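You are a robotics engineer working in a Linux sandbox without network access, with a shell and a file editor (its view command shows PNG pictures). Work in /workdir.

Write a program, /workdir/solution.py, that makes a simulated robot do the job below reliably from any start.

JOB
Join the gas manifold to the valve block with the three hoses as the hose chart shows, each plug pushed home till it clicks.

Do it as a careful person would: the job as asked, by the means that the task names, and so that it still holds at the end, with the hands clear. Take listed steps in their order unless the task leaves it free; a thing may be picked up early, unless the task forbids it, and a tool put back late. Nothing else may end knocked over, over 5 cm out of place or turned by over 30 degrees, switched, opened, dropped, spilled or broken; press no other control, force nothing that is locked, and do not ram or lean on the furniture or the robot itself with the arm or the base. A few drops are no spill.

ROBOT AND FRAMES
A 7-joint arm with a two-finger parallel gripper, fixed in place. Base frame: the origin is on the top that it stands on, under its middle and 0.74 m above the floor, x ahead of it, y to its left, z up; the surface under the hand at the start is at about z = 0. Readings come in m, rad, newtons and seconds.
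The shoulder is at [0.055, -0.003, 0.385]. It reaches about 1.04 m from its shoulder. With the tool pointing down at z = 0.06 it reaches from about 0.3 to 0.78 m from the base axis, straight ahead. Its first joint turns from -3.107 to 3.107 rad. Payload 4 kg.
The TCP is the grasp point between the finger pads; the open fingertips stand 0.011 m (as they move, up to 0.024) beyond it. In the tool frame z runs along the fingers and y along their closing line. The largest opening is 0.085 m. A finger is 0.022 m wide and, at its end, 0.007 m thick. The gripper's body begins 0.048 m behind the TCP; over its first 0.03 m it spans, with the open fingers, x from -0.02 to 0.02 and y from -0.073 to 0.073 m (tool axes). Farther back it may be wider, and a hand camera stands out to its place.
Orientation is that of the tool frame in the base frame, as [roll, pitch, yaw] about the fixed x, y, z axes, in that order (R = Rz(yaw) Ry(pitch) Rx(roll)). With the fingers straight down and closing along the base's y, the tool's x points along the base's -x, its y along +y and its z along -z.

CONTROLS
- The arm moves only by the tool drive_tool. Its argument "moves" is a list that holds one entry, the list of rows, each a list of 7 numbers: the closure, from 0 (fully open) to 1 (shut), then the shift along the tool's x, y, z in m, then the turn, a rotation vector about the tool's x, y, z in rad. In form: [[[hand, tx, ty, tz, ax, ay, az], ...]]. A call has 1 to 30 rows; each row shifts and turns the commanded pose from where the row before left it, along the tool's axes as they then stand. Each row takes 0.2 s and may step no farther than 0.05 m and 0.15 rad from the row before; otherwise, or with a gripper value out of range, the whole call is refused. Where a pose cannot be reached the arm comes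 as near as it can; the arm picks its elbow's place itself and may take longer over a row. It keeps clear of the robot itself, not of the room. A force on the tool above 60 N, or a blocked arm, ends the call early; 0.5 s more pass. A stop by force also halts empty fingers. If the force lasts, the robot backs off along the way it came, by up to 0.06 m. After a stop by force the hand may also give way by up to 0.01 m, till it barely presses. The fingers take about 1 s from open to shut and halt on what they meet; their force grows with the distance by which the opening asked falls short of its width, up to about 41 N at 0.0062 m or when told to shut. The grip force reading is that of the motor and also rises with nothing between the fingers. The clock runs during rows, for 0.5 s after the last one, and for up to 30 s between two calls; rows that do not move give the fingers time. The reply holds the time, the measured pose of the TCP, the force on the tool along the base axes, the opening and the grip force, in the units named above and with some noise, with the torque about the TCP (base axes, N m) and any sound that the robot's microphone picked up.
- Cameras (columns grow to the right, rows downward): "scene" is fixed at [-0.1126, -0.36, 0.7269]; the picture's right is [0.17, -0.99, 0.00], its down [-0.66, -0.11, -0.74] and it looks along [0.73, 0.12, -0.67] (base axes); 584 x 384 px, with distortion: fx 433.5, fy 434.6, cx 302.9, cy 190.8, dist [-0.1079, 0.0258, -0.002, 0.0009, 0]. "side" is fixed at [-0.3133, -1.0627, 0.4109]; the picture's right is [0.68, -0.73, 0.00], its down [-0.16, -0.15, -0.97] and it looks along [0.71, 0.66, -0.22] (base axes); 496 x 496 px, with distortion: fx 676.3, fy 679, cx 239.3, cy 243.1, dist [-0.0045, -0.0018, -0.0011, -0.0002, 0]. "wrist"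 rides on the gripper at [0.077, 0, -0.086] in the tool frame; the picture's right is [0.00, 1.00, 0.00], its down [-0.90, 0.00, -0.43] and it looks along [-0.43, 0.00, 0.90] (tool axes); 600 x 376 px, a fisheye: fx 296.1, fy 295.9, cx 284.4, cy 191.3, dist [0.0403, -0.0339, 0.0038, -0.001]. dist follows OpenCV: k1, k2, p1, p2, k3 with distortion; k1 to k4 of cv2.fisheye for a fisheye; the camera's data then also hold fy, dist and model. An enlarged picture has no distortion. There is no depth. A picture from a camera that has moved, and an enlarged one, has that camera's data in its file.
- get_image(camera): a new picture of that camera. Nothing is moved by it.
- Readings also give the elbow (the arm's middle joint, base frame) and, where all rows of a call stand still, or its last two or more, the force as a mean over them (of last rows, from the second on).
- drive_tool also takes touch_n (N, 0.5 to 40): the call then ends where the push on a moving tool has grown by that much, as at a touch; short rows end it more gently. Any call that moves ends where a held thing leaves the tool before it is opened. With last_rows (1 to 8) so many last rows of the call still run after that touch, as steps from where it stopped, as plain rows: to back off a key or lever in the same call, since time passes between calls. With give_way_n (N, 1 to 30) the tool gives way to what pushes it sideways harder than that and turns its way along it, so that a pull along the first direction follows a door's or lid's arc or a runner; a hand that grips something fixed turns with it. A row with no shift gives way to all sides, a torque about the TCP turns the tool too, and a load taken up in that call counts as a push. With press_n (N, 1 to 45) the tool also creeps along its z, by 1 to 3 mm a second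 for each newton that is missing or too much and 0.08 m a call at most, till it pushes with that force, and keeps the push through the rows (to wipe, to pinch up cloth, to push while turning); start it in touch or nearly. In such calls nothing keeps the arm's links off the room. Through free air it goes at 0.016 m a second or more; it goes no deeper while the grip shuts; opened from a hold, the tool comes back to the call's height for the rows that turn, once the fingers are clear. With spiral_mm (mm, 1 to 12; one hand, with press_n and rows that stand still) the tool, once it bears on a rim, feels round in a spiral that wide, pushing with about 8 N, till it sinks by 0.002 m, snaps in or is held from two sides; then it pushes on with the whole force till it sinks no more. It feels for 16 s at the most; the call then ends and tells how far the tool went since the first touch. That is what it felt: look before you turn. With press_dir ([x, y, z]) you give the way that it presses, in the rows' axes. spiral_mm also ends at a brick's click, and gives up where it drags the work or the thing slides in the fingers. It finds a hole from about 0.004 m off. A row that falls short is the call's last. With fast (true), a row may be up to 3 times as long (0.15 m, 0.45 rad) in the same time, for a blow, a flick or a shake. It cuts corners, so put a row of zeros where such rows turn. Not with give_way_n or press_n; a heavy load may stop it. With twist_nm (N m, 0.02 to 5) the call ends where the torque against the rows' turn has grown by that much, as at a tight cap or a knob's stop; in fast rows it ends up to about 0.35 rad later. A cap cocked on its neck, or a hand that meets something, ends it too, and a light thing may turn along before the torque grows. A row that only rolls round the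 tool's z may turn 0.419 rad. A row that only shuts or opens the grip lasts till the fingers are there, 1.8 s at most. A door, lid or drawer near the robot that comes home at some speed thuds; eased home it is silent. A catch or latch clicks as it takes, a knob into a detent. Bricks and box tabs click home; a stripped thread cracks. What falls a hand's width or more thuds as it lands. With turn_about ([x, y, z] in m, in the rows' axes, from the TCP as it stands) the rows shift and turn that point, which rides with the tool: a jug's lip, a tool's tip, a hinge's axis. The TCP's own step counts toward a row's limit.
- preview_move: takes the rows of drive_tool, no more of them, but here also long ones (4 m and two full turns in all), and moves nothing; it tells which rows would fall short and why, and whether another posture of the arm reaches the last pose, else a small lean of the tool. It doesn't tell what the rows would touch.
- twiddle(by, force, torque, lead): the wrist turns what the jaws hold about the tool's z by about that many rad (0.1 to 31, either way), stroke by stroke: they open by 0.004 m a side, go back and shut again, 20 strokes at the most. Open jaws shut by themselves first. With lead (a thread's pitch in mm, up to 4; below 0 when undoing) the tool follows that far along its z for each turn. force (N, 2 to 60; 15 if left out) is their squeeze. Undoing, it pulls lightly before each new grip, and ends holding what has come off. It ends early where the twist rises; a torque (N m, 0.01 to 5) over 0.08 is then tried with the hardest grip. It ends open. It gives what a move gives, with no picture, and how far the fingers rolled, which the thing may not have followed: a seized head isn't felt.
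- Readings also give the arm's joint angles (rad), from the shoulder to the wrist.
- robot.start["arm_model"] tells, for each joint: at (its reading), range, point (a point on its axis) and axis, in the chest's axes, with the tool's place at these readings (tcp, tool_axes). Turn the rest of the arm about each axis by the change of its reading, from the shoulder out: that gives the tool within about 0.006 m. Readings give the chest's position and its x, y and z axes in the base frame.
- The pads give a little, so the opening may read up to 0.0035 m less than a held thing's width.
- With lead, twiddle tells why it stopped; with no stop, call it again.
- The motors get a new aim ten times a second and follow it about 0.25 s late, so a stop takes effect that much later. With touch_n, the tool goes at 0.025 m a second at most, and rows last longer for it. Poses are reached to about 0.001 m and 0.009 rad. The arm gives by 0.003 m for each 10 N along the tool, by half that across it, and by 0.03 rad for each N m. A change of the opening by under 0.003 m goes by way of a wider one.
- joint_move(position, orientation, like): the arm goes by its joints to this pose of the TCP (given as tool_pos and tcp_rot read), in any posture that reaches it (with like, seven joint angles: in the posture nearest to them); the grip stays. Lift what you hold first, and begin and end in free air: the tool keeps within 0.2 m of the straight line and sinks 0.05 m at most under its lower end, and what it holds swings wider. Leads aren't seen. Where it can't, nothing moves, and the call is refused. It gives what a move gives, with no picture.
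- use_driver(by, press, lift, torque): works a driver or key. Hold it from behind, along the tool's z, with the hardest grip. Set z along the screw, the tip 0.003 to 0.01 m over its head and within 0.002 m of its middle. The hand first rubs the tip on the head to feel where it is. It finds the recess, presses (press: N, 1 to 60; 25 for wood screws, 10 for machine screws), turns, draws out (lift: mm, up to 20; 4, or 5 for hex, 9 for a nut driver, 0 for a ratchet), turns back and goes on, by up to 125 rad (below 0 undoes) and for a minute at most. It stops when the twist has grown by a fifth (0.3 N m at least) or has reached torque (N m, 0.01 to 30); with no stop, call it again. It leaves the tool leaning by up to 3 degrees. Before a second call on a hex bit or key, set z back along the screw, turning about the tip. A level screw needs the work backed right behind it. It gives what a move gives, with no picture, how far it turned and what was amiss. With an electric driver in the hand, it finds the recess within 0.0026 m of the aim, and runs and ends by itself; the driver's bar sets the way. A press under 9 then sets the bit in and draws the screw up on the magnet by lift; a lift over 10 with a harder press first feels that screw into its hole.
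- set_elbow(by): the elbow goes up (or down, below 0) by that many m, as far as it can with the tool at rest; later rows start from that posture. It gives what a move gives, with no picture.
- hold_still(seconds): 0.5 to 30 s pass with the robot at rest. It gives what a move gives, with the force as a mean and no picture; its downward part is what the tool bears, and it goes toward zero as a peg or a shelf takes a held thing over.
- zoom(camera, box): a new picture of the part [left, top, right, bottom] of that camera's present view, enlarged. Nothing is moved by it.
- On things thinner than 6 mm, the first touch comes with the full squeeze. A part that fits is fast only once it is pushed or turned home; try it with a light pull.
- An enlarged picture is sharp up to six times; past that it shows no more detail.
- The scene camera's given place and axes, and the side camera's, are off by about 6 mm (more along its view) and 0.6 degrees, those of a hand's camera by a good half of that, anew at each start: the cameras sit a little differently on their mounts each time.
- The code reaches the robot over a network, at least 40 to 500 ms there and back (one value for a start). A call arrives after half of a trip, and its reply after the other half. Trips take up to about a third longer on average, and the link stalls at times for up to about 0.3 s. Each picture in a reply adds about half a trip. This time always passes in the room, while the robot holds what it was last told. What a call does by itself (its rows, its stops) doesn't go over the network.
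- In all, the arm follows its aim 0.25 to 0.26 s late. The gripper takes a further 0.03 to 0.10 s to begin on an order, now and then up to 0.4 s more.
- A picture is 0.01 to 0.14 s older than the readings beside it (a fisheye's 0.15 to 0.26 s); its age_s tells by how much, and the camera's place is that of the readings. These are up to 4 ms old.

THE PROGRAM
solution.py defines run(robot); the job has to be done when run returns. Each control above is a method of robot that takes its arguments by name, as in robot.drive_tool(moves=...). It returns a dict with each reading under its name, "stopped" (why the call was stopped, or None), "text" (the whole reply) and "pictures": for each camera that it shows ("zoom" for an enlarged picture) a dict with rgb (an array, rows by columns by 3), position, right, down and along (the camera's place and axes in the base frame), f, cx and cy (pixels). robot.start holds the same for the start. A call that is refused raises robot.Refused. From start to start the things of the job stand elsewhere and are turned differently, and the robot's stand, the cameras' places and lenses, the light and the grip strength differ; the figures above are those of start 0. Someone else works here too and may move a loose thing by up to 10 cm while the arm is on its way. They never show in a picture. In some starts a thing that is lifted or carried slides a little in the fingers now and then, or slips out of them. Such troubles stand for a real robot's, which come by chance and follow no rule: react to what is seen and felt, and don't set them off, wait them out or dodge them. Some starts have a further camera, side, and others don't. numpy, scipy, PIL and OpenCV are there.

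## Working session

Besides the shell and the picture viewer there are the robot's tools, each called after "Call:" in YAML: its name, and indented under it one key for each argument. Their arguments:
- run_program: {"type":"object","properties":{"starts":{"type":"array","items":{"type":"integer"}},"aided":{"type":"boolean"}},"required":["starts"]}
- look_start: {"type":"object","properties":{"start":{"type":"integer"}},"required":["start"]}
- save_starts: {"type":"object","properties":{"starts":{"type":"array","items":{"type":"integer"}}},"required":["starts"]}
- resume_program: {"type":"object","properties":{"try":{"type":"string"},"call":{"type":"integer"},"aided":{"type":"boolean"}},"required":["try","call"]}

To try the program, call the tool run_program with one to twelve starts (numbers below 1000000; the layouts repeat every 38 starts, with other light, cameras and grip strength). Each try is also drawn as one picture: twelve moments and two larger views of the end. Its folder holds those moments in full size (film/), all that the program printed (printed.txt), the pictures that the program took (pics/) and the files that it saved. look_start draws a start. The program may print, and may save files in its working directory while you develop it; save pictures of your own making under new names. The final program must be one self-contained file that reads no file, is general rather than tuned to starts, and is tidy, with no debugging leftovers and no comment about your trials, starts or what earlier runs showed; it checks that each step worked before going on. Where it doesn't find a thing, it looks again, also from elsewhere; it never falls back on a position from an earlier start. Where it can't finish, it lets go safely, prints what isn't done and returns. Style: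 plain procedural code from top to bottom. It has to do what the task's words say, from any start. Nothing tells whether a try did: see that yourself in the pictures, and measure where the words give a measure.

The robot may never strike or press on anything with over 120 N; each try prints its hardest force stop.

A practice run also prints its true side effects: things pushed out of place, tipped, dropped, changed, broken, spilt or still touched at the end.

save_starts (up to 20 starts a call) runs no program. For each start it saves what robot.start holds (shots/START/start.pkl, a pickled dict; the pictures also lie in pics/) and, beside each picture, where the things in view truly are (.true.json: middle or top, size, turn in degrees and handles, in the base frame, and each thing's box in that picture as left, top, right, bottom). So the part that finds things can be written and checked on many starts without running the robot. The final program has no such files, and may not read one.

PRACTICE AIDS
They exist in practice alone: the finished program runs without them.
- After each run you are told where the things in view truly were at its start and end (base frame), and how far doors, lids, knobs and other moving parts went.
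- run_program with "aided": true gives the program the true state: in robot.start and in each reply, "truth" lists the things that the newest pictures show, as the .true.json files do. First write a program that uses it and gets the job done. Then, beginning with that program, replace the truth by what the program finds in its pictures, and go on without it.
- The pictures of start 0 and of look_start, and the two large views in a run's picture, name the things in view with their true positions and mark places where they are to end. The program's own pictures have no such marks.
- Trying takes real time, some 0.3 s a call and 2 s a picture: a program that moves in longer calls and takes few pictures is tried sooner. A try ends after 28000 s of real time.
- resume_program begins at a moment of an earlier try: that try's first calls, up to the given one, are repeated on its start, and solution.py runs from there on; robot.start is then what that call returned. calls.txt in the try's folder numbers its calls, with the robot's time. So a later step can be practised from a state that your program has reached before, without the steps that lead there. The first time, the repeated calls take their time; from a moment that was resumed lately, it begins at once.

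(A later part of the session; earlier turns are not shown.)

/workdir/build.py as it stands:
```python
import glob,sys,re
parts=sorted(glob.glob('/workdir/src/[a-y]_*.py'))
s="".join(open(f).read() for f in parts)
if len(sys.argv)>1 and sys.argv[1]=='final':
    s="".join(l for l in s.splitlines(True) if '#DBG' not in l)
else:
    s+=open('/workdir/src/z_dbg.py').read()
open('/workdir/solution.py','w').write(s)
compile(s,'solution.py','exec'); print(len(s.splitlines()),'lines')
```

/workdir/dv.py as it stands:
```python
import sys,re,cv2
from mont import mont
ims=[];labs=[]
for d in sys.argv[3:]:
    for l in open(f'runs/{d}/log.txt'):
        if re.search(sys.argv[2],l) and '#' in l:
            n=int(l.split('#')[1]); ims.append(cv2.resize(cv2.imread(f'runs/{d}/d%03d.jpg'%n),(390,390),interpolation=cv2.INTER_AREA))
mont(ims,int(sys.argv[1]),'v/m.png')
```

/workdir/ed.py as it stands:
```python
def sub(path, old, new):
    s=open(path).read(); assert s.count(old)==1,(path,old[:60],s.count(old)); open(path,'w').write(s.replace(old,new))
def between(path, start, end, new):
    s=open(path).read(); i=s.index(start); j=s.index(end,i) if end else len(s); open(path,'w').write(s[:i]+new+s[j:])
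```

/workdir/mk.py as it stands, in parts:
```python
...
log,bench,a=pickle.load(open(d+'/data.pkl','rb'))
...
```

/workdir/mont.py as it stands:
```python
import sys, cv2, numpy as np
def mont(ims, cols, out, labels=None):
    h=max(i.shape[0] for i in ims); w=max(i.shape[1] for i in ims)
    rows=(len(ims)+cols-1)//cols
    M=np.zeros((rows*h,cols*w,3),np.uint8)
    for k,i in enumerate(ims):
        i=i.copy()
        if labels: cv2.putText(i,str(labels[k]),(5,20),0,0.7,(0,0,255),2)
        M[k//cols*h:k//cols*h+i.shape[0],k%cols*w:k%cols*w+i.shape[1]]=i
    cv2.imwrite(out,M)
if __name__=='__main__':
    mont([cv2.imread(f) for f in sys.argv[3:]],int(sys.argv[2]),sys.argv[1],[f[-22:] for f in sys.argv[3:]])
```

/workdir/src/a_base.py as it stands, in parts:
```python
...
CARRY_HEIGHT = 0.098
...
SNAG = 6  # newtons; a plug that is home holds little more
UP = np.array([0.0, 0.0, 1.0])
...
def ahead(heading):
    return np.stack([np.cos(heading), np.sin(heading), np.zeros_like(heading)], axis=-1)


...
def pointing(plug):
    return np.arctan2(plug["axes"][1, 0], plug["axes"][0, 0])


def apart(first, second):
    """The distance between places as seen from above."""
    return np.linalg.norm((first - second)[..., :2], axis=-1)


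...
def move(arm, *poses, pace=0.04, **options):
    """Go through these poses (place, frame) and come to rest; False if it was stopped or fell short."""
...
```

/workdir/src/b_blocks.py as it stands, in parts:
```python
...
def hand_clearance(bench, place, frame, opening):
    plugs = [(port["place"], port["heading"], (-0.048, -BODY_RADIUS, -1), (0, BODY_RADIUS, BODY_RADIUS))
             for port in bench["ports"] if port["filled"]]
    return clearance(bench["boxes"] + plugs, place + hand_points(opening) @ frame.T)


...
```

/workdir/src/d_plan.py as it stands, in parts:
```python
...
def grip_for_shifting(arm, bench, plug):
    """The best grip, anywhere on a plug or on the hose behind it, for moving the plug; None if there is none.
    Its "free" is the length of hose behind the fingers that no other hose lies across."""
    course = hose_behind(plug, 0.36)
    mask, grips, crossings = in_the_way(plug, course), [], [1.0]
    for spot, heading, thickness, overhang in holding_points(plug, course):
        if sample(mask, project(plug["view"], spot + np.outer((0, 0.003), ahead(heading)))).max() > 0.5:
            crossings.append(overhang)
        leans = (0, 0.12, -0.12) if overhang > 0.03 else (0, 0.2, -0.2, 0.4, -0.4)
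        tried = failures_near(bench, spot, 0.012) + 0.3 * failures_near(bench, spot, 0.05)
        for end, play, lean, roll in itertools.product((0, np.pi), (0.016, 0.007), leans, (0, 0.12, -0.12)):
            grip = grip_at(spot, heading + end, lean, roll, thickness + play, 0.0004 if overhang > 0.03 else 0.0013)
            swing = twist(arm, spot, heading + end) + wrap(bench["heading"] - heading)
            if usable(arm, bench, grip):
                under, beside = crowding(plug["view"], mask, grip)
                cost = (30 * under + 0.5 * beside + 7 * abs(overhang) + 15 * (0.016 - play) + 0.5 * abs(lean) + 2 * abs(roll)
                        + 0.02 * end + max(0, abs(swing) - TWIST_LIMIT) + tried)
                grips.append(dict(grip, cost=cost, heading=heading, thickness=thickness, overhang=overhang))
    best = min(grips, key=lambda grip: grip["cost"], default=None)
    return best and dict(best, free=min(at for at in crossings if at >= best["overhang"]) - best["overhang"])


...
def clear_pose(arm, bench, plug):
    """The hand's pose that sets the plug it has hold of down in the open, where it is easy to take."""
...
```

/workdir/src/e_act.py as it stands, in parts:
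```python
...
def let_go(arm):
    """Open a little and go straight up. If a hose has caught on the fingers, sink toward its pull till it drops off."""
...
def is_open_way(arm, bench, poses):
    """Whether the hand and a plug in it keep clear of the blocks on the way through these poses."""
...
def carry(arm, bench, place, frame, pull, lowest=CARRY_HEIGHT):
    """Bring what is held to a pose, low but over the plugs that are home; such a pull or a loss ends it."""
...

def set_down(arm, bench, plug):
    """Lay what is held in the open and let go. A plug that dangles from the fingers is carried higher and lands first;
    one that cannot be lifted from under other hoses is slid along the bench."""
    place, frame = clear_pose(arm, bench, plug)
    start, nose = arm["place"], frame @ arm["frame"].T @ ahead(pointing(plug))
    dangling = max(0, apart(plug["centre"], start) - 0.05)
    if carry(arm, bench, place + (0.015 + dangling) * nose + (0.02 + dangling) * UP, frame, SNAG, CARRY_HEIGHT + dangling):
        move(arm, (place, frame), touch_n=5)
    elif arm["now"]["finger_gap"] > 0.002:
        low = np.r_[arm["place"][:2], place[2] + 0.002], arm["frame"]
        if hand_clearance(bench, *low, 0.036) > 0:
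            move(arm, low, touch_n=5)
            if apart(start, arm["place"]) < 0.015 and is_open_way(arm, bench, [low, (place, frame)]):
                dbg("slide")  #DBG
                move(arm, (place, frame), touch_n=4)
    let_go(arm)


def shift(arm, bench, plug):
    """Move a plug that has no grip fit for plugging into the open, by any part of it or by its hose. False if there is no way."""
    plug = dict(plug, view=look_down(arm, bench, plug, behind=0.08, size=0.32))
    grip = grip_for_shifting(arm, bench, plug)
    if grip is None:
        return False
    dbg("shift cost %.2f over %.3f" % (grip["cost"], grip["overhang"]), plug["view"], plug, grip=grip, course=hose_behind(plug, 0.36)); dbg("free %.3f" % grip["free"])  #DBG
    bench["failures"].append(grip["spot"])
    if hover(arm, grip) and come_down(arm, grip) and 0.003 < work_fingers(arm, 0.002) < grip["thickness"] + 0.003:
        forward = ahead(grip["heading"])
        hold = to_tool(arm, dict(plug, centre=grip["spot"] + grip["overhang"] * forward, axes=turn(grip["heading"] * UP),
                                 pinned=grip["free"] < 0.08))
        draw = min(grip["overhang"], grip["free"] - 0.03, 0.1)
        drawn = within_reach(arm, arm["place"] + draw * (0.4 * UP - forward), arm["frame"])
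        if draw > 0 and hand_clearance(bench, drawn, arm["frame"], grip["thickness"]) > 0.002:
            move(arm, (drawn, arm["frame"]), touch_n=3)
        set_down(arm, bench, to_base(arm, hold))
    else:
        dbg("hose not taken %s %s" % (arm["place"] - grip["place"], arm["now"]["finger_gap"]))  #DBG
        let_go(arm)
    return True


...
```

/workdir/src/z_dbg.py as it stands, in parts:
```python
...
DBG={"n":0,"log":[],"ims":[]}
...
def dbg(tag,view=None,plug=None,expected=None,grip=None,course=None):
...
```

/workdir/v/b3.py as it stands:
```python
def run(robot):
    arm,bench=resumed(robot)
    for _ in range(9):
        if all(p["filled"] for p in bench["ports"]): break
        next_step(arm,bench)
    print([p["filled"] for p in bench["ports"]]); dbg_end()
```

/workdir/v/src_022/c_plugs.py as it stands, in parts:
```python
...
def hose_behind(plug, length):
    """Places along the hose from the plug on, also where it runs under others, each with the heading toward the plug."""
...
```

```bash
cd /workdir; python3 dv.py 6 ' shift ' 027_start47 028_start47; awk '$1>=596 && $1<=790' runs/028_start47/replies.txt | sed 's/j\[[^]]*\]//' | awk '$4!~/0.2[0-9]+\]/' | cut -c1-90 | grep -v "g0.08" | head -70
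```

```text
601.3 p[0.602, 0.216, 0.09] f[-0.0, 0.0, -1.0] g0.0128  |  | None
604.1 p[0.602, 0.217, 0.046] f[-1.0, 0.0, -0.0] g0.0128  |  | None
605.4 p[0.602, 0.216, 0.046] f[0.0, 0.0, 1.0] g0.0128  |  | None
607.4 p[0.602, 0.217, 0.025] f[-1.0, 0.0, 1.0] g0.0128  |  | None
608.7 p[0.602, 0.216, 0.024] f[-1.0, 0.0, 1.0] g0.0128  |  | None
610.0 p[0.602, 0.216, 0.024] f[0.0, -0.0, 2.0] g0.0128  |  | None
611.3 p[0.602, 0.216, 0.024] f[-3.0, -3.0, 8.0] g0.0128  |  | None
612.6 p[0.602, 0.217, 0.024] f[-2.0, -0.0, 7.0] g0.0055  |  | None
614.0 p[0.601, 0.216, 0.024] f[-1.0, 2.0, 2.0] g0.0055  |  | stopped in row 1: the force o
622.2 p[0.596, 0.222, 0.185] f[-2.0, 2.0, -2.0] g0.0055  |  | stopped in row 5: the force 
629.6 p[0.597, 0.218, 0.028] f[1.0, -1.0, 1.0] g0.0055  |  | None
631.9 p[0.618, 0.212, 0.026] f[-2.0, 2.0, 0.0] g0.0061  |  | stopped in row 3: the force o
633.2 p[0.619, 0.211, 0.025] f[0.0, -1.0, -0.0] g0.0178  |  | None
634.5 p[0.62, 0.212, 0.046] f[-1.0, 0.0, -0.0] g0.0178  |  | None
641.1 p[0.619, 0.212, 0.185] f[-0.0, 0.0, -0.0] g0.0178  |  | None
667.7 p[0.622, 0.266, 0.088] f[-0.0, 0.0, 0.0] g0.0134  |  | None
669.0 p[0.622, 0.264, 0.089] f[0.0, 1.0, 0.0] g0.0134  |  | None
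671.9 p[0.622, 0.264, 0.046] f[0.0, -1.0, -0.0] g0.0134  |  | None
673.1 p[0.622, 0.264, 0.046] f[-1.0, -1.0, -0.0] g0.0134  |  | None
675.1 p[0.622, 0.264, 0.024] f[1.0, -1.0, 1.0] g0.0134  |  | None
677.2 p[0.621, 0.264, 0.024] f[1.0, 1.0, 1.0] g0.0055  |  | None
681.9 p[0.655, 0.188, 0.057] f[-1.0, 2.0, -0.0] g0.0054  |  | None
687.6 p[0.649, 0.193, 0.156] f[-2.0, 1.0, -2.0] g0.0054  |  | stopped in row 4: the force 
693.9 p[0.651, 0.192, 0.027] f[-1.0, 1.0, 0.0] g0.0048  |  | None
696.3 p[0.632, 0.216, 0.025] f[-0.0, -0.0, 0.0] g0.0048  |  | None
697.6 p[0.632, 0.216, 0.025] f[-1.0, 0.0, 0.0] g0.0166  |  | None
698.9 p[0.632, 0.216, 0.046] f[1.0, -1.0, -0.0] g0.0166  |  | None
705.5 p[0.633, 0.216, 0.183] f[-0.0, 0.0, -0.0] g0.0166  |  | None
745.5 p[0.629, 0.241, 0.09] f[0.0, -0.0, -0.0] g0.0224  |  | None
746.8 p[0.628, 0.241, 0.089] f[-1.0, 0.0, 1.0] g0.0224  |  | None
749.6 p[0.628, 0.241, 0.047] f[0.0, -0.0, 1.0] g0.0224  |  | None
750.9 p[0.628, 0.241, 0.046] f[-0.0, -0.0, 0.0] g0.0224  |  | None
752.9 p[0.628, 0.242, 0.024] f[0.0, 0.0, -0.0] g0.0224  |  | None
754.1 p[0.628, 0.242, 0.024] f[0.0, 0.0, 0.0] g0.0224  |  | None
756.1 p[0.628, 0.241, 0.024] f[-0.0, 0.0, 0.0] g0.0058  |  | None
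760.9 p[0.665, 0.172, 0.057] f[-2.0, 1.0, 1.0] g0.0058  |  | stopped in row 3: the force o
768.1 p[0.659, 0.174, 0.188] f[-3.0, 1.0, -2.0] g0.0058  |  | stopped in row 5: the force 
775.6 p[0.662, 0.171, 0.028] f[-0.0, 1.0, 0.0] g0.0058  |  | None
778.9 p[0.609, 0.178, 0.025] f[1.0, -0.0, 0.0] g0.0058  |  | None
780.2 p[0.609, 0.178, 0.025] f[-1.0, 0.0, -0.0] g0.0177  |  | None
781.5 p[0.609, 0.179, 0.045] f[0.0, -1.0, 0.0] g0.0177  |  | None
788.2 p[0.609, 0.181, 0.183] f[1.0, 1.0, 1.0] g0.0177  |  | None
```

View /workdir/v/m.png

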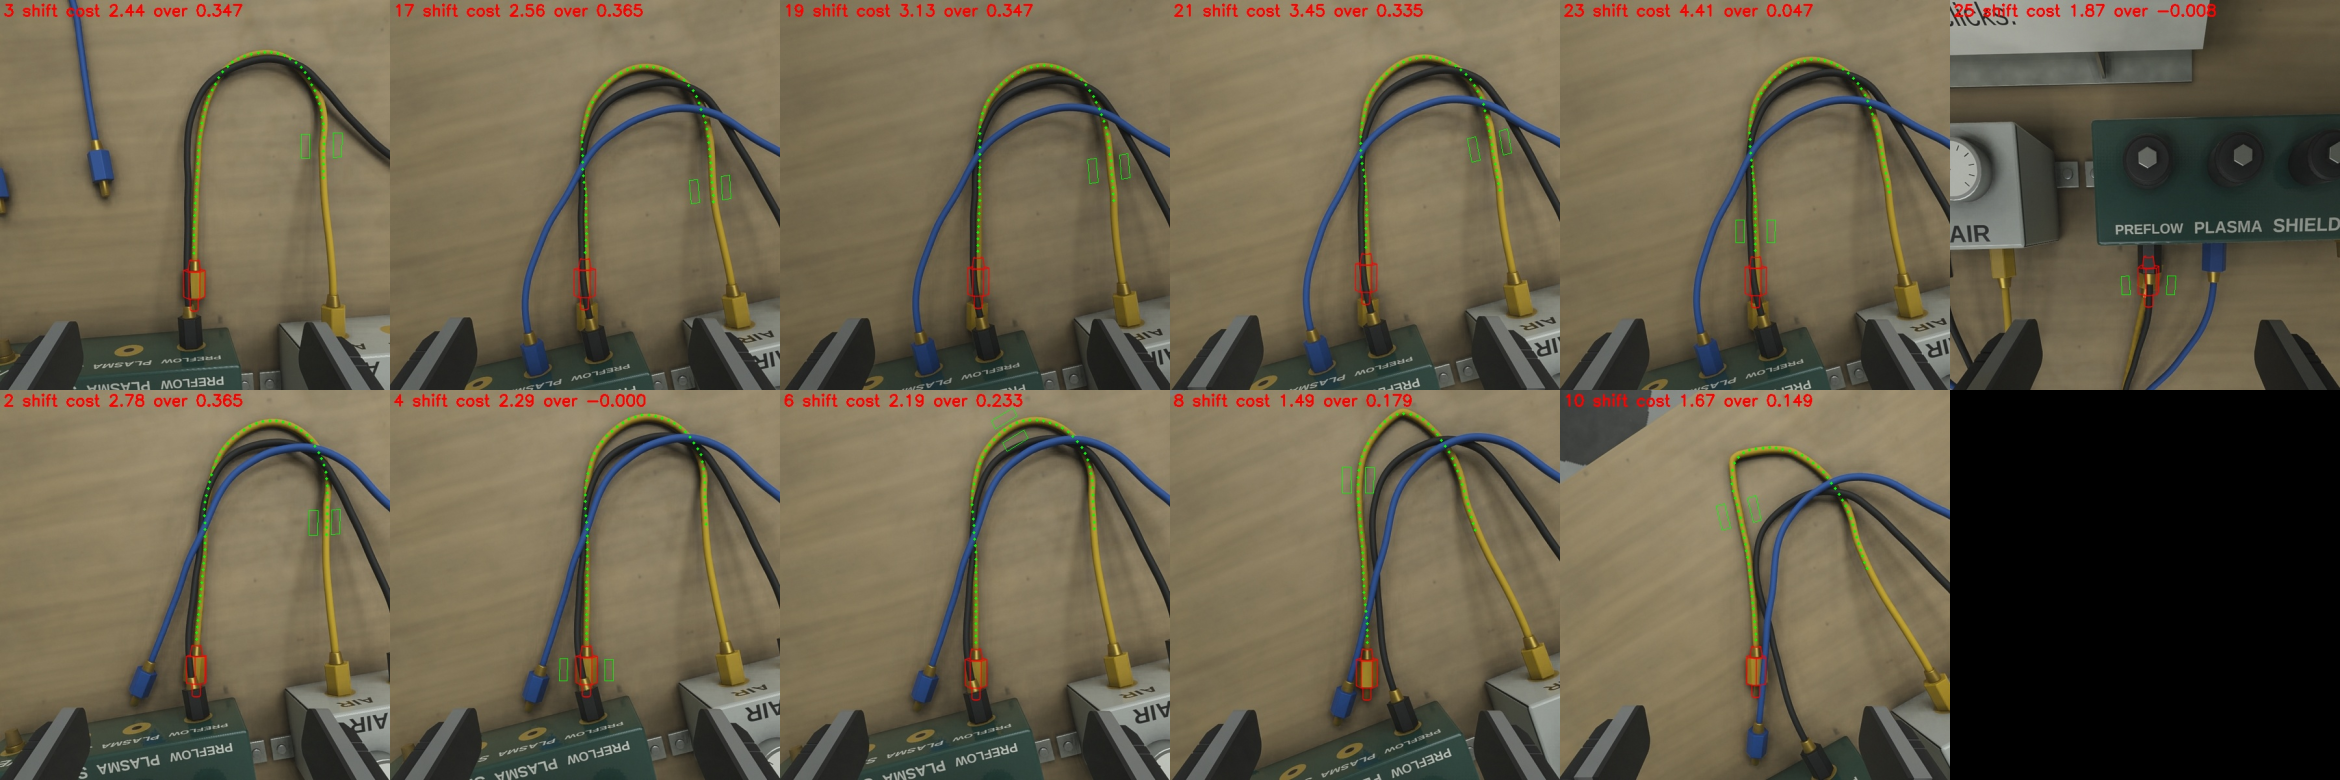

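```bash
cd /workdir && python3 - <<'E'
from ed import *
P='src/d_plan.py'; A='src/e_act.py'
sub(P,'course = hose_behind(plug, 0.36)','course = hose_behind(plug, 0.25)')
sub(A,'course=hose_behind(plug, 0.36)','course=hose_behind(plug, 0.25)')
between(A,'def set_down(','def shift(','''def slide(arm, bench, place, frame):
    """Draw what is held along the bench toward a pose, first away from the blocks if they are near."""
    for out in (0.0, 0.03, 0.06):
        poses = [(arm["place"] - out * ahead(bench["heading"]), arm["frame"]), (place, frame)]
        if is_open_way(arm, bench, poses):
            dbg("slide %.2f" % out)  #DBG
            move(arm, *poses, touch_n=4)
            break


def set_down(arm, bench, plug):
    """Lay what is held in the open and let go. A plug that dangles from the fingers is carried higher and lands first;
    one that cannot be lifted from under other hoses is slid."""
    place, frame = clear_pose(arm, bench, plug)
    start, nose = arm["place"], frame @ arm["frame"].T @ ahead(pointing(plug))
    dangling = max(0, apart(plug["centre"], start) - 0.05)
    if carry(arm, bench, place + (0.015 + dangling) * nose + (0.02 + dangling) * UP, frame, SNAG, CARRY_HEIGHT + dangling):
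        move(arm, (place, frame), touch_n=5)
    elif arm["now"]["finger_gap"] > 0.002:
        low = np.r_[arm["place"][:2], place[2] + 0.002], arm["frame"]
        if apart(start, arm["place"]) < 0.015:
            move(arm, low, touch_n=5)
            slide(arm, bench, place, frame)
        elif hand_clearance(bench, *low, 0.036) > 0:
            move(arm, low, touch_n=5)
    let_go(arm)


''')
E
python3 mk.py runs/022_start47 v/b3.py && echo ok
```

```text
ok
```

Call:
resume_program:
  try: "022_start47"
  call: 78

```text
start 47: the program ran to its end; ended at 476 s after 149 calls; force stops 0; side effects: none; picture: runs/029_start47/film.png
truly, at the start (base frame, m): blue hose middle [0.795, 0.338, 0.004]; blue plug middle [0.66, 0.388, 0.009], turned 50.0 degrees; blue plug middle [0.725, 0.464, 0.009], turned 50.0 degrees; black hose middle [0.523, 0.163, 0.004]; black plug middle [0.379, 0.179, 0.009], turned 63.0 degrees; black plug middle [0.424, 0.268, 0.009], turned 63.0 degrees; yellow hose middle [0.649, 0.225, 0.004]; yellow plug middle [0.507, 0.249, 0.009], turned 60.0 degrees; yellow plug middle [0.557, 0.336, 0.009], turned 60.0 degrees
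truly, at the end (base frame, m): blue hose middle [0.529, 0.307, 0.028]; blue plug middle [0.337, 0.279, 0.045], turned 47.0 degrees; blue plug middle [0.541, 0.483, 0.045], turned 43.0 degrees; black hose middle [0.54, 0.298, 0.028]; black plug middle [0.375, 0.318, 0.045], turned 45.0 degrees; black plug middle [0.503, 0.444, 0.045], turned 44.0 degrees; yellow hose middle [0.562, 0.337, 0.027]; yellow plug middle [0.414, 0.356, 0.045], turned 44.0 degrees; yellow plug middle [0.58, 0.522, 0.045], turned 44.0 degrees; hose chart middle [0.209, 0.501, 0.161], turned 45.0 degrees
[True, True, True, True, True, True]
takes 4 failed 0 parks 0 shifts 1 pushes 4 surveys 5 contorted 0 port looks 0
```

```bash
cd /workdir; python3 summ.py 029
```

```text
029_start47 SHIFT@187:yel(0.06,0.05,-5)o-0.000 f0.197 to(-0.00,0.09,-14)c0.19 touch@206 SLIDE bla>NIT(-0.21,0.02,38) blu>OXY(0.13,0.17,5) blu>PLA(0.11,0.15,-62) yel>SHI(0.01,0.08,-18)
```

```bash
cd /workdir && python3 build.py && cp -r src v/src_030
```

```text
1353 lines
```

Call:
run_program:
  starts: [38,40,42,48,51,56,64,67,69,71,91,85]

```text
start 38: the program ran to its end; ended at 546 s after 302 calls; force stops 0; side effects: none; picture: runs/030_start38/film.png
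truly, at the start (base frame, m): blue hose middle [0.746, -0.274, 0.004]; blue plug middle [0.703, -0.136, 0.009], turned -3.0 degrees; blue plug middle [0.803, -0.141, 0.009], turned -3.0 degrees; black hose middle [0.323, -0.304, 0.004]; black plug middle [0.278, -0.167, 0.009], turned -2.0 degrees; black plug middle [0.378, -0.171, 0.009], turned -2.0 degrees; yellow hose middle [0.481, -0.294, 0.004]; yellow plug middle [0.487, -0.15, 0.009], turned -23.0 degrees; yellow plug middle [0.579, -0.188, 0.009], turned -23.0 degrees
truly, at the end (base frame, m): blue hose middle [0.485, -0.207, 0.027]; blue plug middle [0.335, -0.091, 0.045], turned 0.0 degrees; blue plug middle [0.625, -0.091, 0.045], turned 0.0 degrees; black hose middle [0.461, -0.22, 0.027]; black plug middle [0.39, -0.091, 0.045], turned -1.0 degrees; black plug middle [0.569, -0.092, 0.045], turned -2.0 degrees; yellow hose middle [0.572, -0.215, 0.027]; yellow plug middle [0.445, -0.091, 0.045], turned 0.0 degrees; yellow plug middle [0.68, -0.092, 0.045], turned -1.0 degrees; hose chart middle [0.601, 0.127, 0.161], turned -2.0 degrees
All six plugs are home.
takes 6 failed 0 parks 1 shifts 1 pushes 6 surveys 8 contorted 0 port looks 6

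start 40: the program ran to its end; ended at 446 s after 241 calls; force stops 0; side effects: none; picture: runs/030_start40/film.png
truly, at the start (base frame, m): blue hose middle [0.846, -0.248, 0.004]; blue plug middle [0.74, -0.151, 0.009], turned 27.0 degrees; blue plug middle [0.829, -0.105, 0.009], turned 27.0 degrees; black hose middle [0.348, -0.092, 0.004]; black plug middle [0.39, 0.046, 0.009], turned -37.0 degrees; black plug middle [0.469, -0.014, 0.009], turned -37.0 degrees; yellow hose middle [0.484, -0.244, 0.004]; yellow plug middle [0.46, -0.102, 0.009], turned -11.0 degrees; yellow plug middle [0.558, -0.12, 0.009], turned -11.0 degrees; hose chart middle [0.546, 0.288, 0.161], turned 1.0 degrees
truly, at the end (base frame, m): blue hose middle [0.581, -0.058, 0.025]; blue plug middle [0.435, 0.059, 0.045], turned 0.0 degrees; blue plug middle [0.725, 0.059, 0.045], turned -1.0 degrees; black hose middle [0.579, -0.072, 0.026]; black plug middle [0.49, 0.059, 0.045], turned 0.0 degrees; black plug middle [0.67, 0.058, 0.045], turned 0.0 degrees; yellow hose middle [0.662, -0.066, 0.023]; yellow plug middle [0.545, 0.059, 0.045], turned 0.0 degrees; yellow plug middle [0.78, 0.059, 0.045], turned -1.0 degrees; hose chart middle [0.546, 0.288, 0.161], turned 1.0 degrees
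All six plugs are home.
takes 6 failed 0 parks 1 shifts 1 pushes 6 surveys 8 contorted 0 port looks 6

start 42: the program ran to its end; ended at 491 s after 277 calls; force stops 0; side effects: none; picture: runs/030_start42/film.png
truly, at the start (base frame, m): blue hose middle [0.702, -0.32, 0.004]; blue plug middle [0.625, -0.198, 0.009], turned 12.0 degrees; blue plug middle [0.722, -0.177, 0.009], turned 12.0 degrees; black hose middle [0.418, -0.314, 0.004]; black plug middle [0.4, -0.171, 0.009], turned -13.0 degrees; black plug middle [0.498, -0.193, 0.009], turned -14.0 degrees; yellow hose middle [0.533, -0.26, 0.007]; yellow plug middle [0.446, -0.144, 0.01], turned 20.0 degrees; yellow plug middle [0.551, -0.114, 0.009], turned 12.0 degrees; hose chart middle [0.575, 0.128, 0.161], turned -1.0 degrees
truly, at the end (base frame, m): blue hose middle [0.576, -0.209, 0.029]; blue plug middle [0.435, -0.091, 0.045], turned 1.0 degrees; blue plug middle [0.724, -0.092, 0.045], turned -2.0 degrees; black hose middle [0.581, -0.22, 0.024]; black plug middle [0.49, -0.091, 0.045], turned 1.0 degrees; black plug middle [0.67, -0.092, 0.045], turned 0.0 degrees; yellow hose middle [0.66, -0.217, 0.026]; yellow plug middle [0.545, -0.091, 0.045], turned 0.0 degrees; yellow plug middle [0.779, -0.092, 0.045], turned -2.0 degrees; hose chart middle [0.575, 0.128, 0.161], turned -1.0 degrees
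All six plugs are home.
takes 6 failed 0 parks 0 shifts 2 pushes 6 surveys 8 contorted 0 port looks 6

start 48: the program ran to its end; ended at 538 s after 280 calls; force stops 0; side effects: none; picture: runs/030_start48/film.png
truly, at the start (base frame, m): blue hose middle [0.83, -0.161, 0.004]; blue plug middle [0.765, -0.033, 0.009], turned 7.0 degrees; blue plug middle [0.864, -0.021, 0.009], turned 7.0 degrees; black hose middle [0.384, -0.093, 0.004]; black plug middle [0.404, 0.05, 0.009], turned -28.0 degrees; black plug middle [0.492, 0.003, 0.009], turned -28.0 degrees; yellow hose middle [0.715, -0.1, 0.004]; yellow plug middle [0.643, 0.023, 0.009], turned 13.0 degrees; yellow plug middle [0.741, 0.045, 0.009], turned 13.0 degrees; hose chart middle [0.634, 0.359, 0.161], turned -2.0 degrees
truly, at the end (base frame, m): blue hose middle [0.641, -0.006, 0.027]; blue plug middle [0.485, 0.109, 0.045], turned 1.0 degrees; blue plug middle [0.775, 0.109, 0.045], turned -1.0 degrees; black hose middle [0.646, -0.02, 0.026]; black plug middle [0.54, 0.109, 0.045], turned 0.0 degrees; black plug middle [0.72, 0.109, 0.045], turned -1.0 degrees; yellow hose middle [0.685, -0.009, 0.026]; yellow plug middle [0.595, 0.109, 0.045], turned 0.0 degrees; yellow plug middle [0.83, 0.109, 0.045], turned -1.0 degrees; hose chart middle [0.634, 0.359, 0.161], turned -2.0 degrees
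All six plugs are home.
takes 6 failed 0 parks 1 shifts 1 pushes 6 surveys 8 contorted 0 port looks 6

start 51: the program ran to its end; ended at 554 s after 305 calls; force stops 0; side effects: none; picture: runs/030_start51/film.png
truly, at the start (base frame, m): blue hose middle [0.557, 0.471, 0.004]; blue plug middle [0.469, 0.585, 0.009], turned 17.0 degrees; blue plug middle [0.564, 0.615, 0.009], turned 17.0 degrees; black hose middle [0.375, 0.277, 0.007]; black plug middle [0.228, 0.282, 0.009], turned 70.0 degrees; black plug middle [0.269, 0.366, 0.009], turned 72.0 degrees; yellow hose middle [0.394, 0.385, 0.004]; yellow plug middle [0.29, 0.481, 0.009], turned 27.0 degrees; yellow plug middle [0.376, 0.53, 0.009], turned 28.0 degrees; hose chart middle [0.201, 0.745, 0.161], turned 42.0 degrees
truly, at the end (base frame, m): blue hose middle [0.381, 0.44, 0.027]; blue plug middle [0.196, 0.42, 0.045], turned 47.0 degrees; blue plug middle [0.4, 0.624, 0.045], turned 43.0 degrees; black hose middle [0.39, 0.432, 0.021]; black plug middle [0.234, 0.459, 0.045], turned 45.0 degrees; black plug middle [0.361, 0.586, 0.045], turned 44.0 degrees; yellow hose middle [0.444, 0.492, 0.026]; yellow plug middle [0.273, 0.498, 0.045], turned 45.0 degrees; yellow plug middle [0.439, 0.664, 0.045], turned 45.0 degrees; hose chart middle [0.201, 0.745, 0.161], turned 42.0 degrees
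All six plugs are home.
takes 6 failed 0 parks 1 shifts 2 pushes 6 surveys 9 contorted 0 port looks 6

start 56: the program ran to its end; ended at 461 s after 238 calls; force stops 0; side effects: none; picture: runs/030_start56/film.png
truly, at the start (base frame, m): blue hose middle [0.745, -0.065, 0.007]; blue plug middle [0.684, 0.067, 0.01], turned 7.0 degrees; blue plug middle [0.763, 0.071, 0.01], turned 17.0 degrees; black hose middle [0.221, 0.126, 0.004]; black plug middle [0.238, 0.269, 0.009], turned -27.0 degrees; black plug middle [0.327, 0.223, 0.009], turned -27.0 degrees; yellow hose middle [0.709, 0.022, 0.004]; yellow plug middle [0.588, 0.107, 0.009], turned 34.0 degrees; yellow plug middle [0.675, 0.158, 0.009], turned 38.0 degrees
truly, at the end (base frame, m): blue hose middle [0.53, 0.092, 0.027]; blue plug middle [0.385, 0.209, 0.045], turned 0.0 degrees; blue plug middle [0.675, 0.209, 0.045], turned -1.0 degrees; black hose middle [0.531, 0.079, 0.024]; black plug middle [0.44, 0.209, 0.045], turned 0.0 degrees; black plug middle [0.62, 0.209, 0.045], turned 0.0 degrees; yellow hose middle [0.611, 0.084, 0.023]; yellow plug middle [0.495, 0.209, 0.045], turned 0.0 degrees; yellow plug middle [0.73, 0.208, 0.045], turned 0.0 degrees; hose chart middle [0.55, 0.437, 0.161], turned -4.0 degrees
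All six plugs are home.
takes 6 failed 0 parks 1 shifts 0 pushes 6 surveys 7 contorted 0 port looks 6

start 64: the program ran to its end; ended at 510 s after 257 calls; force stops 0; side effects: none; picture: runs/030_start64/film.png
truly, at the start (base frame, m): blue hose middle [0.726, -0.282, 0.004]; blue plug middle [0.684, -0.144, 0.009], turned -3.0 degrees; blue plug middle [0.784, -0.149, 0.009], turned -3.0 degrees; black hose middle [0.42, -0.234, 0.007]; black plug middle [0.303, -0.163, 0.009], turned 36.0 degrees; black plug middle [0.368, -0.096, 0.009], turned 39.0 degrees; yellow hose middle [0.466, -0.209, 0.004]; yellow plug middle [0.468, -0.064, 0.009], turned -22.0 degrees; yellow plug middle [0.56, -0.101, 0.009], turned -18.0 degrees
truly, at the end (base frame, m): blue hose middle [0.496, -0.156, 0.032]; blue plug middle [0.336, -0.041, 0.045], turned 1.0 degrees; blue plug middle [0.625, -0.041, 0.045], turned -1.0 degrees; black hose middle [0.482, -0.171, 0.022]; black plug middle [0.39, -0.042, 0.045], turned -1.0 degrees; black plug middle [0.57, -0.042, 0.045], turned -1.0 degrees; yellow hose middle [0.54, -0.162, 0.028]; yellow plug middle [0.445, -0.041, 0.045], turned -1.0 degrees; yellow plug middle [0.679, -0.042, 0.045], turned -1.0 degrees; hose chart middle [0.56, 0.207, 0.161], turned 1.0 degrees
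All six plugs are home.
takes 6 failed 0 parks 1 shifts 1 pushes 6 surveys 8 contorted 1 port looks 6

start 67: the program ran to its end; ended at 1712 s after 876 calls; force stops 0; side effects: none; picture: runs/030_start67/film.png
truly, at the start (base frame, m): blue hose middle [0.764, -0.03, 0.006]; blue plug middle [0.765, 0.115, 0.009], turned -19.0 degrees; blue plug middle [0.857, 0.079, 0.009], turned -21.0 degrees; black hose middle [0.309, 0.034, 0.004]; black plug middle [0.32, 0.178, 0.009], turned -25.0 degrees; black plug middle [0.411, 0.136, 0.009], turned -25.0 degrees; yellow hose middle [0.687, -0.081, 0.006]; yellow plug middle [0.57, 0.004, 0.009], turned 34.0 degrees; yellow plug middle [0.653, 0.057, 0.01], turned 37.0 degrees; hose chart middle [0.657, 0.39, 0.161], turned -3.0 degrees
truly, at the end (base frame, m): blue hose middle [0.586, 0.041, 0.037]; blue plug middle [0.435, 0.158, 0.045], turned 0.0 degrees; blue plug middle [0.725, 0.157, 0.045], turned -1.0 degrees; black hose middle [0.588, 0.035, 0.028]; black plug middle [0.49, 0.158, 0.045], turned 0.0 degrees; black plug middle [0.67, 0.158, 0.045], turned -1.0 degrees; yellow hose middle [0.6, 0.017, 0.035]; yellow plug middle [0.545, 0.159, 0.045], turned -1.0 degrees; yellow plug middle [0.619, 0.072, 0.019], turned -9.0 degrees; hose chart middle [0.657, 0.39, 0.161], turned -3.0 degrees
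Not done: yellow hose to SHIELD.
takes 6 failed 1 parks 1 shifts 23 pushes 5 surveys 30 contorted 1 port looks 12

start 69: the program ran to its end; ended at 582 s after 312 calls; force stops 0; side effects: none; picture: runs/030_start69/film.png
truly, at the start (base frame, m): blue hose middle [0.523, 0.58, 0.004]; blue plug middle [0.4, 0.656, 0.009], turned 38.0 degrees; blue plug middle [0.479, 0.718, 0.009], turned 38.0 degrees; black hose middle [0.3, 0.261, 0.006]; black plug middle [0.167, 0.317, 0.009], turned 47.0 degrees; black plug middle [0.236, 0.393, 0.009], turned 45.0 degrees; yellow hose middle [0.304, 0.37, 0.004]; yellow plug middle [0.18, 0.434, 0.009], turned 39.0 degrees; yellow plug middle [0.249, 0.508, 0.009], turned 42.0 degrees; hose chart middle [0.033, 0.667, 0.161], turned 46.0 degrees
truly, at the end (base frame, m): blue hose middle [0.309, 0.44, 0.023]; blue plug middle [0.125, 0.42, 0.045], turned 46.0 degrees; blue plug middle [0.329, 0.625, 0.045], turned 44.0 degrees; black hose middle [0.32, 0.431, 0.023]; black plug middle [0.164, 0.459, 0.045], turned 45.0 degrees; black plug middle [0.291, 0.586, 0.045], turned 44.0 degrees; yellow hose middle [0.367, 0.487, 0.026]; yellow plug middle [0.202, 0.498, 0.045], turned 45.0 degrees; yellow plug middle [0.368, 0.664, 0.045], turned 44.0 degrees; hose chart middle [0.033, 0.667, 0.161], turned 46.0 degrees
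All six plugs are home.
takes 6 failed 0 parks 0 shifts 3 pushes 6 surveys 9 contorted 1 port looks 6

start 71: the program ran to its end; ended at 727 s after 328 calls; force stops 0; side effects: none; picture: runs/030_start71/film.png
truly, at the start (base frame, m): blue hose middle [0.506, 0.587, 0.003]; blue plug middle [0.407, 0.483, 0.009], turned 117.0 degrees; blue plug middle [0.363, 0.572, 0.009], turned 116.0 degrees; black hose middle [0.423, 0.224, 0.004]; black plug middle [0.279, 0.232, 0.009], turned 67.0 degrees; black plug middle [0.319, 0.324, 0.009], turned 67.0 degrees; yellow hose middle [0.426, 0.452, 0.004]; yellow plug middle [0.287, 0.414, 0.009], turned 85.0 degrees; yellow plug middle [0.296, 0.514, 0.009], turned 85.0 degrees; hose chart middle [-0.034, 0.444, 0.161], turned 86.0 degrees
truly, at the end (base frame, m): blue hose middle [0.307, 0.43, 0.022]; blue plug middle [0.191, 0.285, 0.045], turned 90.0 degrees; blue plug middle [0.191, 0.575, 0.045], turned 89.0 degrees; black hose middle [0.321, 0.431, 0.024]; black plug middle [0.191, 0.34, 0.045], turned 90.0 degrees; black plug middle [0.191, 0.52, 0.045], turned 90.0 degrees; yellow hose middle [0.315, 0.513, 0.023]; yellow plug middle [0.191, 0.395, 0.045], turned 90.0 degrees; yellow plug middle [0.191, 0.63, 0.045], turned 89.0 degrees; hose chart middle [-0.034, 0.444, 0.161], turned 86.0 degrees
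All six plugs are home.
takes 6 failed 0 parks 1 shifts 3 pushes 6 surveys 10 contorted 1 port looks 6

start 91: the program ran to its end; ended at 832 s after 396 calls; force stops 0; side effects: none; picture: runs/030_start91/film.png
truly, at the start (base frame, m): blue hose middle [0.698, -0.463, 0.003]; blue plug middle [0.595, -0.362, 0.009], turned 26.0 degrees; blue plug middle [0.686, -0.32, 0.009], turned 25.0 degrees; black hose middle [0.482, -0.315, 0.004]; black plug middle [0.383, -0.21, 0.009], turned 23.0 degrees; black plug middle [0.475, -0.171, 0.009], turned 23.0 degrees; yellow hose middle [0.585, -0.329, 0.006]; yellow plug middle [0.578, -0.183, 0.009], turned -24.0 degrees; yellow plug middle [0.669, -0.224, 0.009], turned -24.0 degrees; hose chart middle [0.544, 0.092, 0.161], turned -1.0 degrees
truly, at the end (base frame, m): blue hose middle [0.53, -0.255, 0.025]; blue plug middle [0.385, -0.141, 0.045], turned 1.0 degrees; blue plug middle [0.675, -0.142, 0.046], turned 0.0 degrees; black hose middle [0.531, -0.272, 0.024]; black plug middle [0.44, -0.141, 0.045], turned 1.0 degrees; black plug middle [0.62, -0.142, 0.045], turned -2.0 degrees; yellow hose middle [0.621, -0.235, 0.031]; yellow plug middle [0.495, -0.141, 0.045], turned 0.0 degrees; yellow plug middle [0.729, -0.142, 0.045], turned -3.0 degrees; hose chart middle [0.544, 0.092, 0.161], turned -1.0 degrees
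All six plugs are home.
takes 7 failed 0 parks 0 shifts 4 pushes 7 surveys 11 contorted 1 port looks 18

start 85: the program ran to its end; ended at 554 s after 317 calls; force stops 0; side effects: none; picture: runs/030_start85/film.png
truly, at the start (base frame, m): blue hose middle [0.795, 0.338, 0.004]; blue plug middle [0.66, 0.388, 0.009], turned 50.0 degrees; blue plug middle [0.725, 0.464, 0.009], turned 50.0 degrees; black hose middle [0.523, 0.163, 0.004]; black plug middle [0.379, 0.179, 0.009], turned 63.0 degrees; black plug middle [0.424, 0.268, 0.009], turned 63.0 degrees; yellow hose middle [0.649, 0.225, 0.004]; yellow plug middle [0.507, 0.249, 0.009], turned 60.0 degrees; yellow plug middle [0.557, 0.336, 0.009], turned 60.0 degrees; hose chart middle [0.209, 0.501, 0.161], turned 45.0 degrees
truly, at the end (base frame, m): blue hose middle [0.528, 0.306, 0.027]; blue plug middle [0.337, 0.279, 0.045], turned 47.0 degrees; blue plug middle [0.541, 0.483, 0.045], turned 43.0 degrees; black hose middle [0.54, 0.299, 0.026]; black plug middle [0.376, 0.317, 0.045], turned 46.0 degrees; black plug middle [0.503, 0.444, 0.045], turned 43.0 degrees; yellow hose middle [0.561, 0.336, 0.027]; yellow plug middle [0.414, 0.356, 0.045], turned 44.0 degrees; yellow plug middle [0.58, 0.522, 0.045], turned 44.0 degrees; hose chart middle [0.209, 0.501, 0.161], turned 45.0 degrees
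All six plugs are home.
takes 6 failed 0 parks 0 shifts 3 pushes 6 surveys 9 contorted 0 port looks 12
```

```bash
cd /workdir; python3 summ.py 030
```

```text
030_start38 yel>AIR(-0.02,0.07,-23) blu>OXY(0.20,0.06,-3) SHIFT@194:yel(0.08,0.10,-42)o-0.028 f1.028 to(0.18,0.09,-44)c0.19 yel>SHI(0.18,0.09,-45) PARK@301:bla(-0.13,0.09,-2) to(0.02,0.09,-35)c0.16 blu>PLA(0.10,0.12,-56) bla>PRE(0.03,0.07,-25) bla>NIT(-0.24,0.06,44)
030_start40 PARK@38:yel(-0.05,0.19,-11) to(-0.01,0.12,-25)c0.22 yel>AIR(-0.16,0.15,4) yel>SHI(0.04,0.07,-15) bla>PRE(-0.14,0.09,-38) bla>NIT(-0.18,0.04,35) SHIFT@278:blu(0.13,0.22,27)o0.027 f0.973 to(-0.19,0.09,51)c0.37 blu>PLA(0.20,0.15,-68) blu>OXY(-0.18,0.09,46)
030_start42 bla>PRE(-0.11,0.12,-13) yel>SHI(-0.06,0.04,26) yel>AIR(-0.12,0.09,49) blu>PLA(0.12,0.10,12) blu>OXY(0.01,0.12,13) SHIFT@312:bla(-0.09,0.06,34)o0.197 f0.803 touch@332 to(-0.00,0.09,14)c0.18 touch@338 SLIDE touch@352 HOOKED@352 SHIFT@379:bla(-0.02,0.11,31)o0.041 f0.042 to(0.01,0.13,16)c0.62 bla>NIT(-0.01,0.11,36)
030_start48 yel>AIR(-0.01,0.10,13) PARK@105:yel(0.09,0.07,-19) to(-0.00,0.09,-14)c0.20 bla>PRE(-0.17,0.12,-28) SHIFT@232:yel(0.04,0.03,-7)o0.041 f0.959 to(-0.00,0.09,-14)c0.18 bla>NIT(-0.19,0.10,47) blu>OXY(0.11,0.15,6) blu>PLA(0.12,0.14,-60) yel>SHI(0.03,0.06,-16)
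030_start51 yel>AIR(-0.06,0.04,-18) PARK@93:yel(0.03,0.06,-8) to(-0.00,0.09,-14)c0.18 bla>PRE(-0.15,0.10,14) SHIFT@203:yel(0.03,0.04,-9)o0.027 f0.973 to(-0.00,0.09,-14)c0.17 touch@227 bla>NIT(-0.21,0.14,64) blu>OXY(0.14,0.09,-28) blu>PLA(0.13,0.14,-56) SHIFT@419:yel(0.04,0.03,-9)o0.095 f0.905 to(-0.00,0.09,-14)c0.18 touch@458 HOOKED@458 yel>SHI(0.03,0.06,-11)
030_start56 yel>AIR(0.03,0.11,34) PARK@107:yel(0.11,0.03,-1) to(0.19,0.09,-45)c0.20 blu>PLA(0.21,0.15,-13) bla>PRE(-0.23,-0.00,-27) bla>NIT(-0.19,0.06,37) blu>OXY(-0.03,0.18,51) yel>SHI(0.19,0.09,-49)
030_start64 yel>AIR(-0.04,0.04,-22) PARK@100:yel(0.06,0.06,-13) to(-0.00,0.09,-14)c0.19 bla>PRE(-0.16,0.08,34) cont@197 bla>NIT(-0.20,0.16,52) NOCLICK1.3: touch@265 HOOKED@265 touch@268 HOOKED@268 blu>OXY(0.18,0.12,-3) blu>PLA(0.12,0.14,-56) SHIFT@393:yel(0.03,0.04,-10)o0.027 f0.128 to(-0.00,0.09,-14)c0.17 yel>SHI(-0.00,0.09,-6)
030_start67 yel>AIR(-0.04,0.17,33) PARK@123:yel(0.08,0.06,-3) to(-0.00,0.09,-14)c0.20 bla>PRE(-0.20,0.04,-25) bla>NIT(-0.20,0.06,37) blu>OXY(0.13,0.08,-44) blu>PLA(0.19,0.14,-71) SHIFT@423:yel(-0.10,0.03,-3)o0.047 f0.060 to(0.18,0.09,-44)c0.88 touch@450 touch@463 HOOKED@463 SHIFT@490:yel(0.07,0.09,-36)o-0.016 f1.016 to(-0.00,0.09,-14)c0.20 yel>SHI(-0.00,0.08,-0) touch@565 FAILED@565[True 0.019] to(0.17,0.13,-51)c0.26 SHIFT@599:yel(0.11,0.15,-59)o-0.028 f1.028 to(0.13,0.18,-60)c0.34 SHIFT@648:yel(0.12,0.15,-58)o0.137 f0.863 to(0.20,0.16,-61)c0.39 touch@671 SLIDE touch@676 SHIFT@699:yel(0.11,0.15,-57)o0.149 f0.851 to(0.10,0.21,-68)c0.43 touch@720 SLIDE touch@724 SHIFT@748:yel(0.11,0.15,-58)o-0.028 f1.028 to(-0.01,0.13,-16)c0.52 SHIFT@800:yel(0.04,0.10,-19)o0.047 f0.953 touch@817 to(0.17,0.19,-67)c0.46 touch@823 touch@826 touch@832 HOOKED@832 SHIFT@859:yel(0.04,0.13,-23)o0.053 f0.947 NOHOSE touch@882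 HOOKED@882 touch@893 HOOKED@893 touch@906 HOOKED@906 touch@919 HOOKED@919 THUD@936 SHIFT@948:yel(-0.02,0.12,-26)o0.059 f0.941 touch@957 NOHOSE touch@964 HOOKED@964 SHIFT@992:yel(-0.01,0.13,-53)o0.065 f0.935 touch@1001 NOHOSE touch@1008 HOOKED@1008 SHIFT@1035:yel(-0.01,0.14,-63)o0.059 f0.941 touch@1051 to(-0.00,0.09,-14)c0.49 touch@1064 SHIFT@1086:yel(-0.01,0.10,-33)o0.167 f0.833 touch@1098 NOHOSE SHIFT@1124:yel(-0.02,0.10,-30)o0.077 f0.024 touch@1134 NOHOSE SHIFT@1157:yel(-0.02,0.10,-26)o0.185 f0.815 touch@1170 NOHOSE SHIFT@1196:yel(-0.02,0.10,-23)o0.167 f0.833 touch@1208 NOHOSE SHIFT@1233:yel(-0.03,0.10,-19)o0.071 f0.030 to(-0.01,0.13,-16)c0.60 touch@1260 touch@1266 HOOKED@1266 SHIFT@1291:yel(-0.02,0.11,-25)o0.179 f0.821 touch@1306 NOHOSE SHIFT@1331:yel(-0.02,0.10,-19)o0.161 f0.839 touch@1344 NOHOSE SHIFT@1369:yel(-0.02,0.10,-21)o0.071 f0.024 to(0.03,0.12,-24)c0.69 touch@1394 touch@1400 HOOKED@1400 SHIFT@1426:yel(-0.02,0.10,-2)o0.161 f0.839 touch@1439 NOHOSE SHIFT@1464:yel(-0.02,0.10,-3)o0.173 f0.827 touch@1478 NOHOSE SHIFT@1503:yel(-0.02,0.10,-3)o0.185 f0.815 cont@1510 touch@1526 NOHOSE SHIFT@1552:yel(-0.02,0.10,-3)o0.077 f0.024 to(-0.00,0.09,-14)c0.77 touch@1580 out2.1/0.60 touch@1613 HOOKED@1613 touch@1616 HOOKED@1616 touch@1620 HOOKED@1620 touch@1623 out2.8/0.58 touch@1656 HOOKED@1656 out-2.3/0.17 out1.0/0.63 out-2.5/0.17
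030_start69 cont@52 blu>OXY(0.19,0.04,-7) blu>PLA(0.11,0.12,-56) SHIFT@185:bla(-0.11,0.11,-0)o0.077 f0.923 to(0.04,0.09,-30)c0.17 bla>PRE(0.03,0.08,-19) yel>SHI(-0.02,0.03,6) SHIFT@354:yel(-0.12,0.03,11)o0.027 f0.098 to(-0.02,0.09,38)c0.15 THUD@392 bla>NIT(-0.17,0.14,55) SHIFT@462:yel(0.01,-0.04,4)o0.095 f0.905 to(-0.02,0.09,38)c0.13 touch@490 yel>AIR(-0.02,0.10,43)
030_start71 yel>SHI(0.06,0.12,-6) touch@90 HOOKED@90 SHIFT@122:blu(0.05,0.22,18)o0.065 f0.935 to(0.01,0.09,33)c0.44 PARK@186:blu(0.14,0.10,4) to(0.10,0.13,-6)c0.29 yel>AIR(-0.04,0.10,44) blu>OXY(0.04,0.12,-15) touch@353 HOOKED@353 SHIFT@387:bla(-0.14,0.14,-24)o-0.016 f0.057 to(-0.09,0.17,-48)c0.71 touch@417 bla>PRE(-0.09,0.17,-42) blu>PLA(0.11,0.13,-59) cont@569 SHIFT@585:bla(-0.19,0.05,52)o0.089 f0.911 to(0.01,0.09,12)c0.24 touch@619 bla>NIT(-0.01,0.07,13)
030_start85 bla>PRE(-0.12,0.08,18) yel>AIR(-0.07,0.15,15) SHIFT@147:yel(0.06,0.05,-5)o-0.008 f0.205 to(-0.00,0.09,-14)c0.19 touch@162 SLIDE touch@166 SHIFT@192:yel(0.04,0.07,-11)o0.041 f0.132 touch@204 to(-0.01,0.13,-15)c0.30 bla>NIT(-0.20,0.09,48) blu>OXY(0.13,0.17,4) blu>PLA(0.12,0.15,-62) SHIFT@391:yel(0.04,0.11,-32)o0.059 f0.042 touch@403 to(-0.00,0.09,-14)c0.18 yel>SHI(0.01,0.08,-18) out1.6/0.58 touch@505 HOOKED@505 touch@507 out1.1/0.59
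030_start91 yel>SHI(0.11,0.10,-24) bla>PRE(-0.08,0.04,23) bla>NIT(-0.17,0.08,39) SHIFT@211:blu(0.09,0.20,10)o-0.028 f1.028 to(-0.18,0.09,45)c0.30 touch@244 blu>PLA(0.16,0.17,-55) NOCLICK4.1: touch@315 HOOKED@315 cont@351 short@354 short@356 blu>OXY(-0.17,0.09,40) SHIFT@435:yel(-0.01,0.00,32)o0.137 f0.863 touch@445 NOHOSE SHIFT@473:yel(-0.00,-0.01,14)o0.101 f0.042 to(-0.02,0.09,38)c0.14 touch@502 touch@510 HOOKED@510 yel>AIR(-0.05,0.11,54) out-2.3/0.20 SHIFT@621:blu(0.14,0.03,-41)o0.077 f0.060 to(0.16,0.24,-88)c1.27 blu>PLA(0.20,0.10,-67) NOCLICK-4.0: touch@721 HOOKED@721 touch@724 out2.8/0.59 touch@777 HOOKED@777 touch@780 HOOKED@780 touch@782
```

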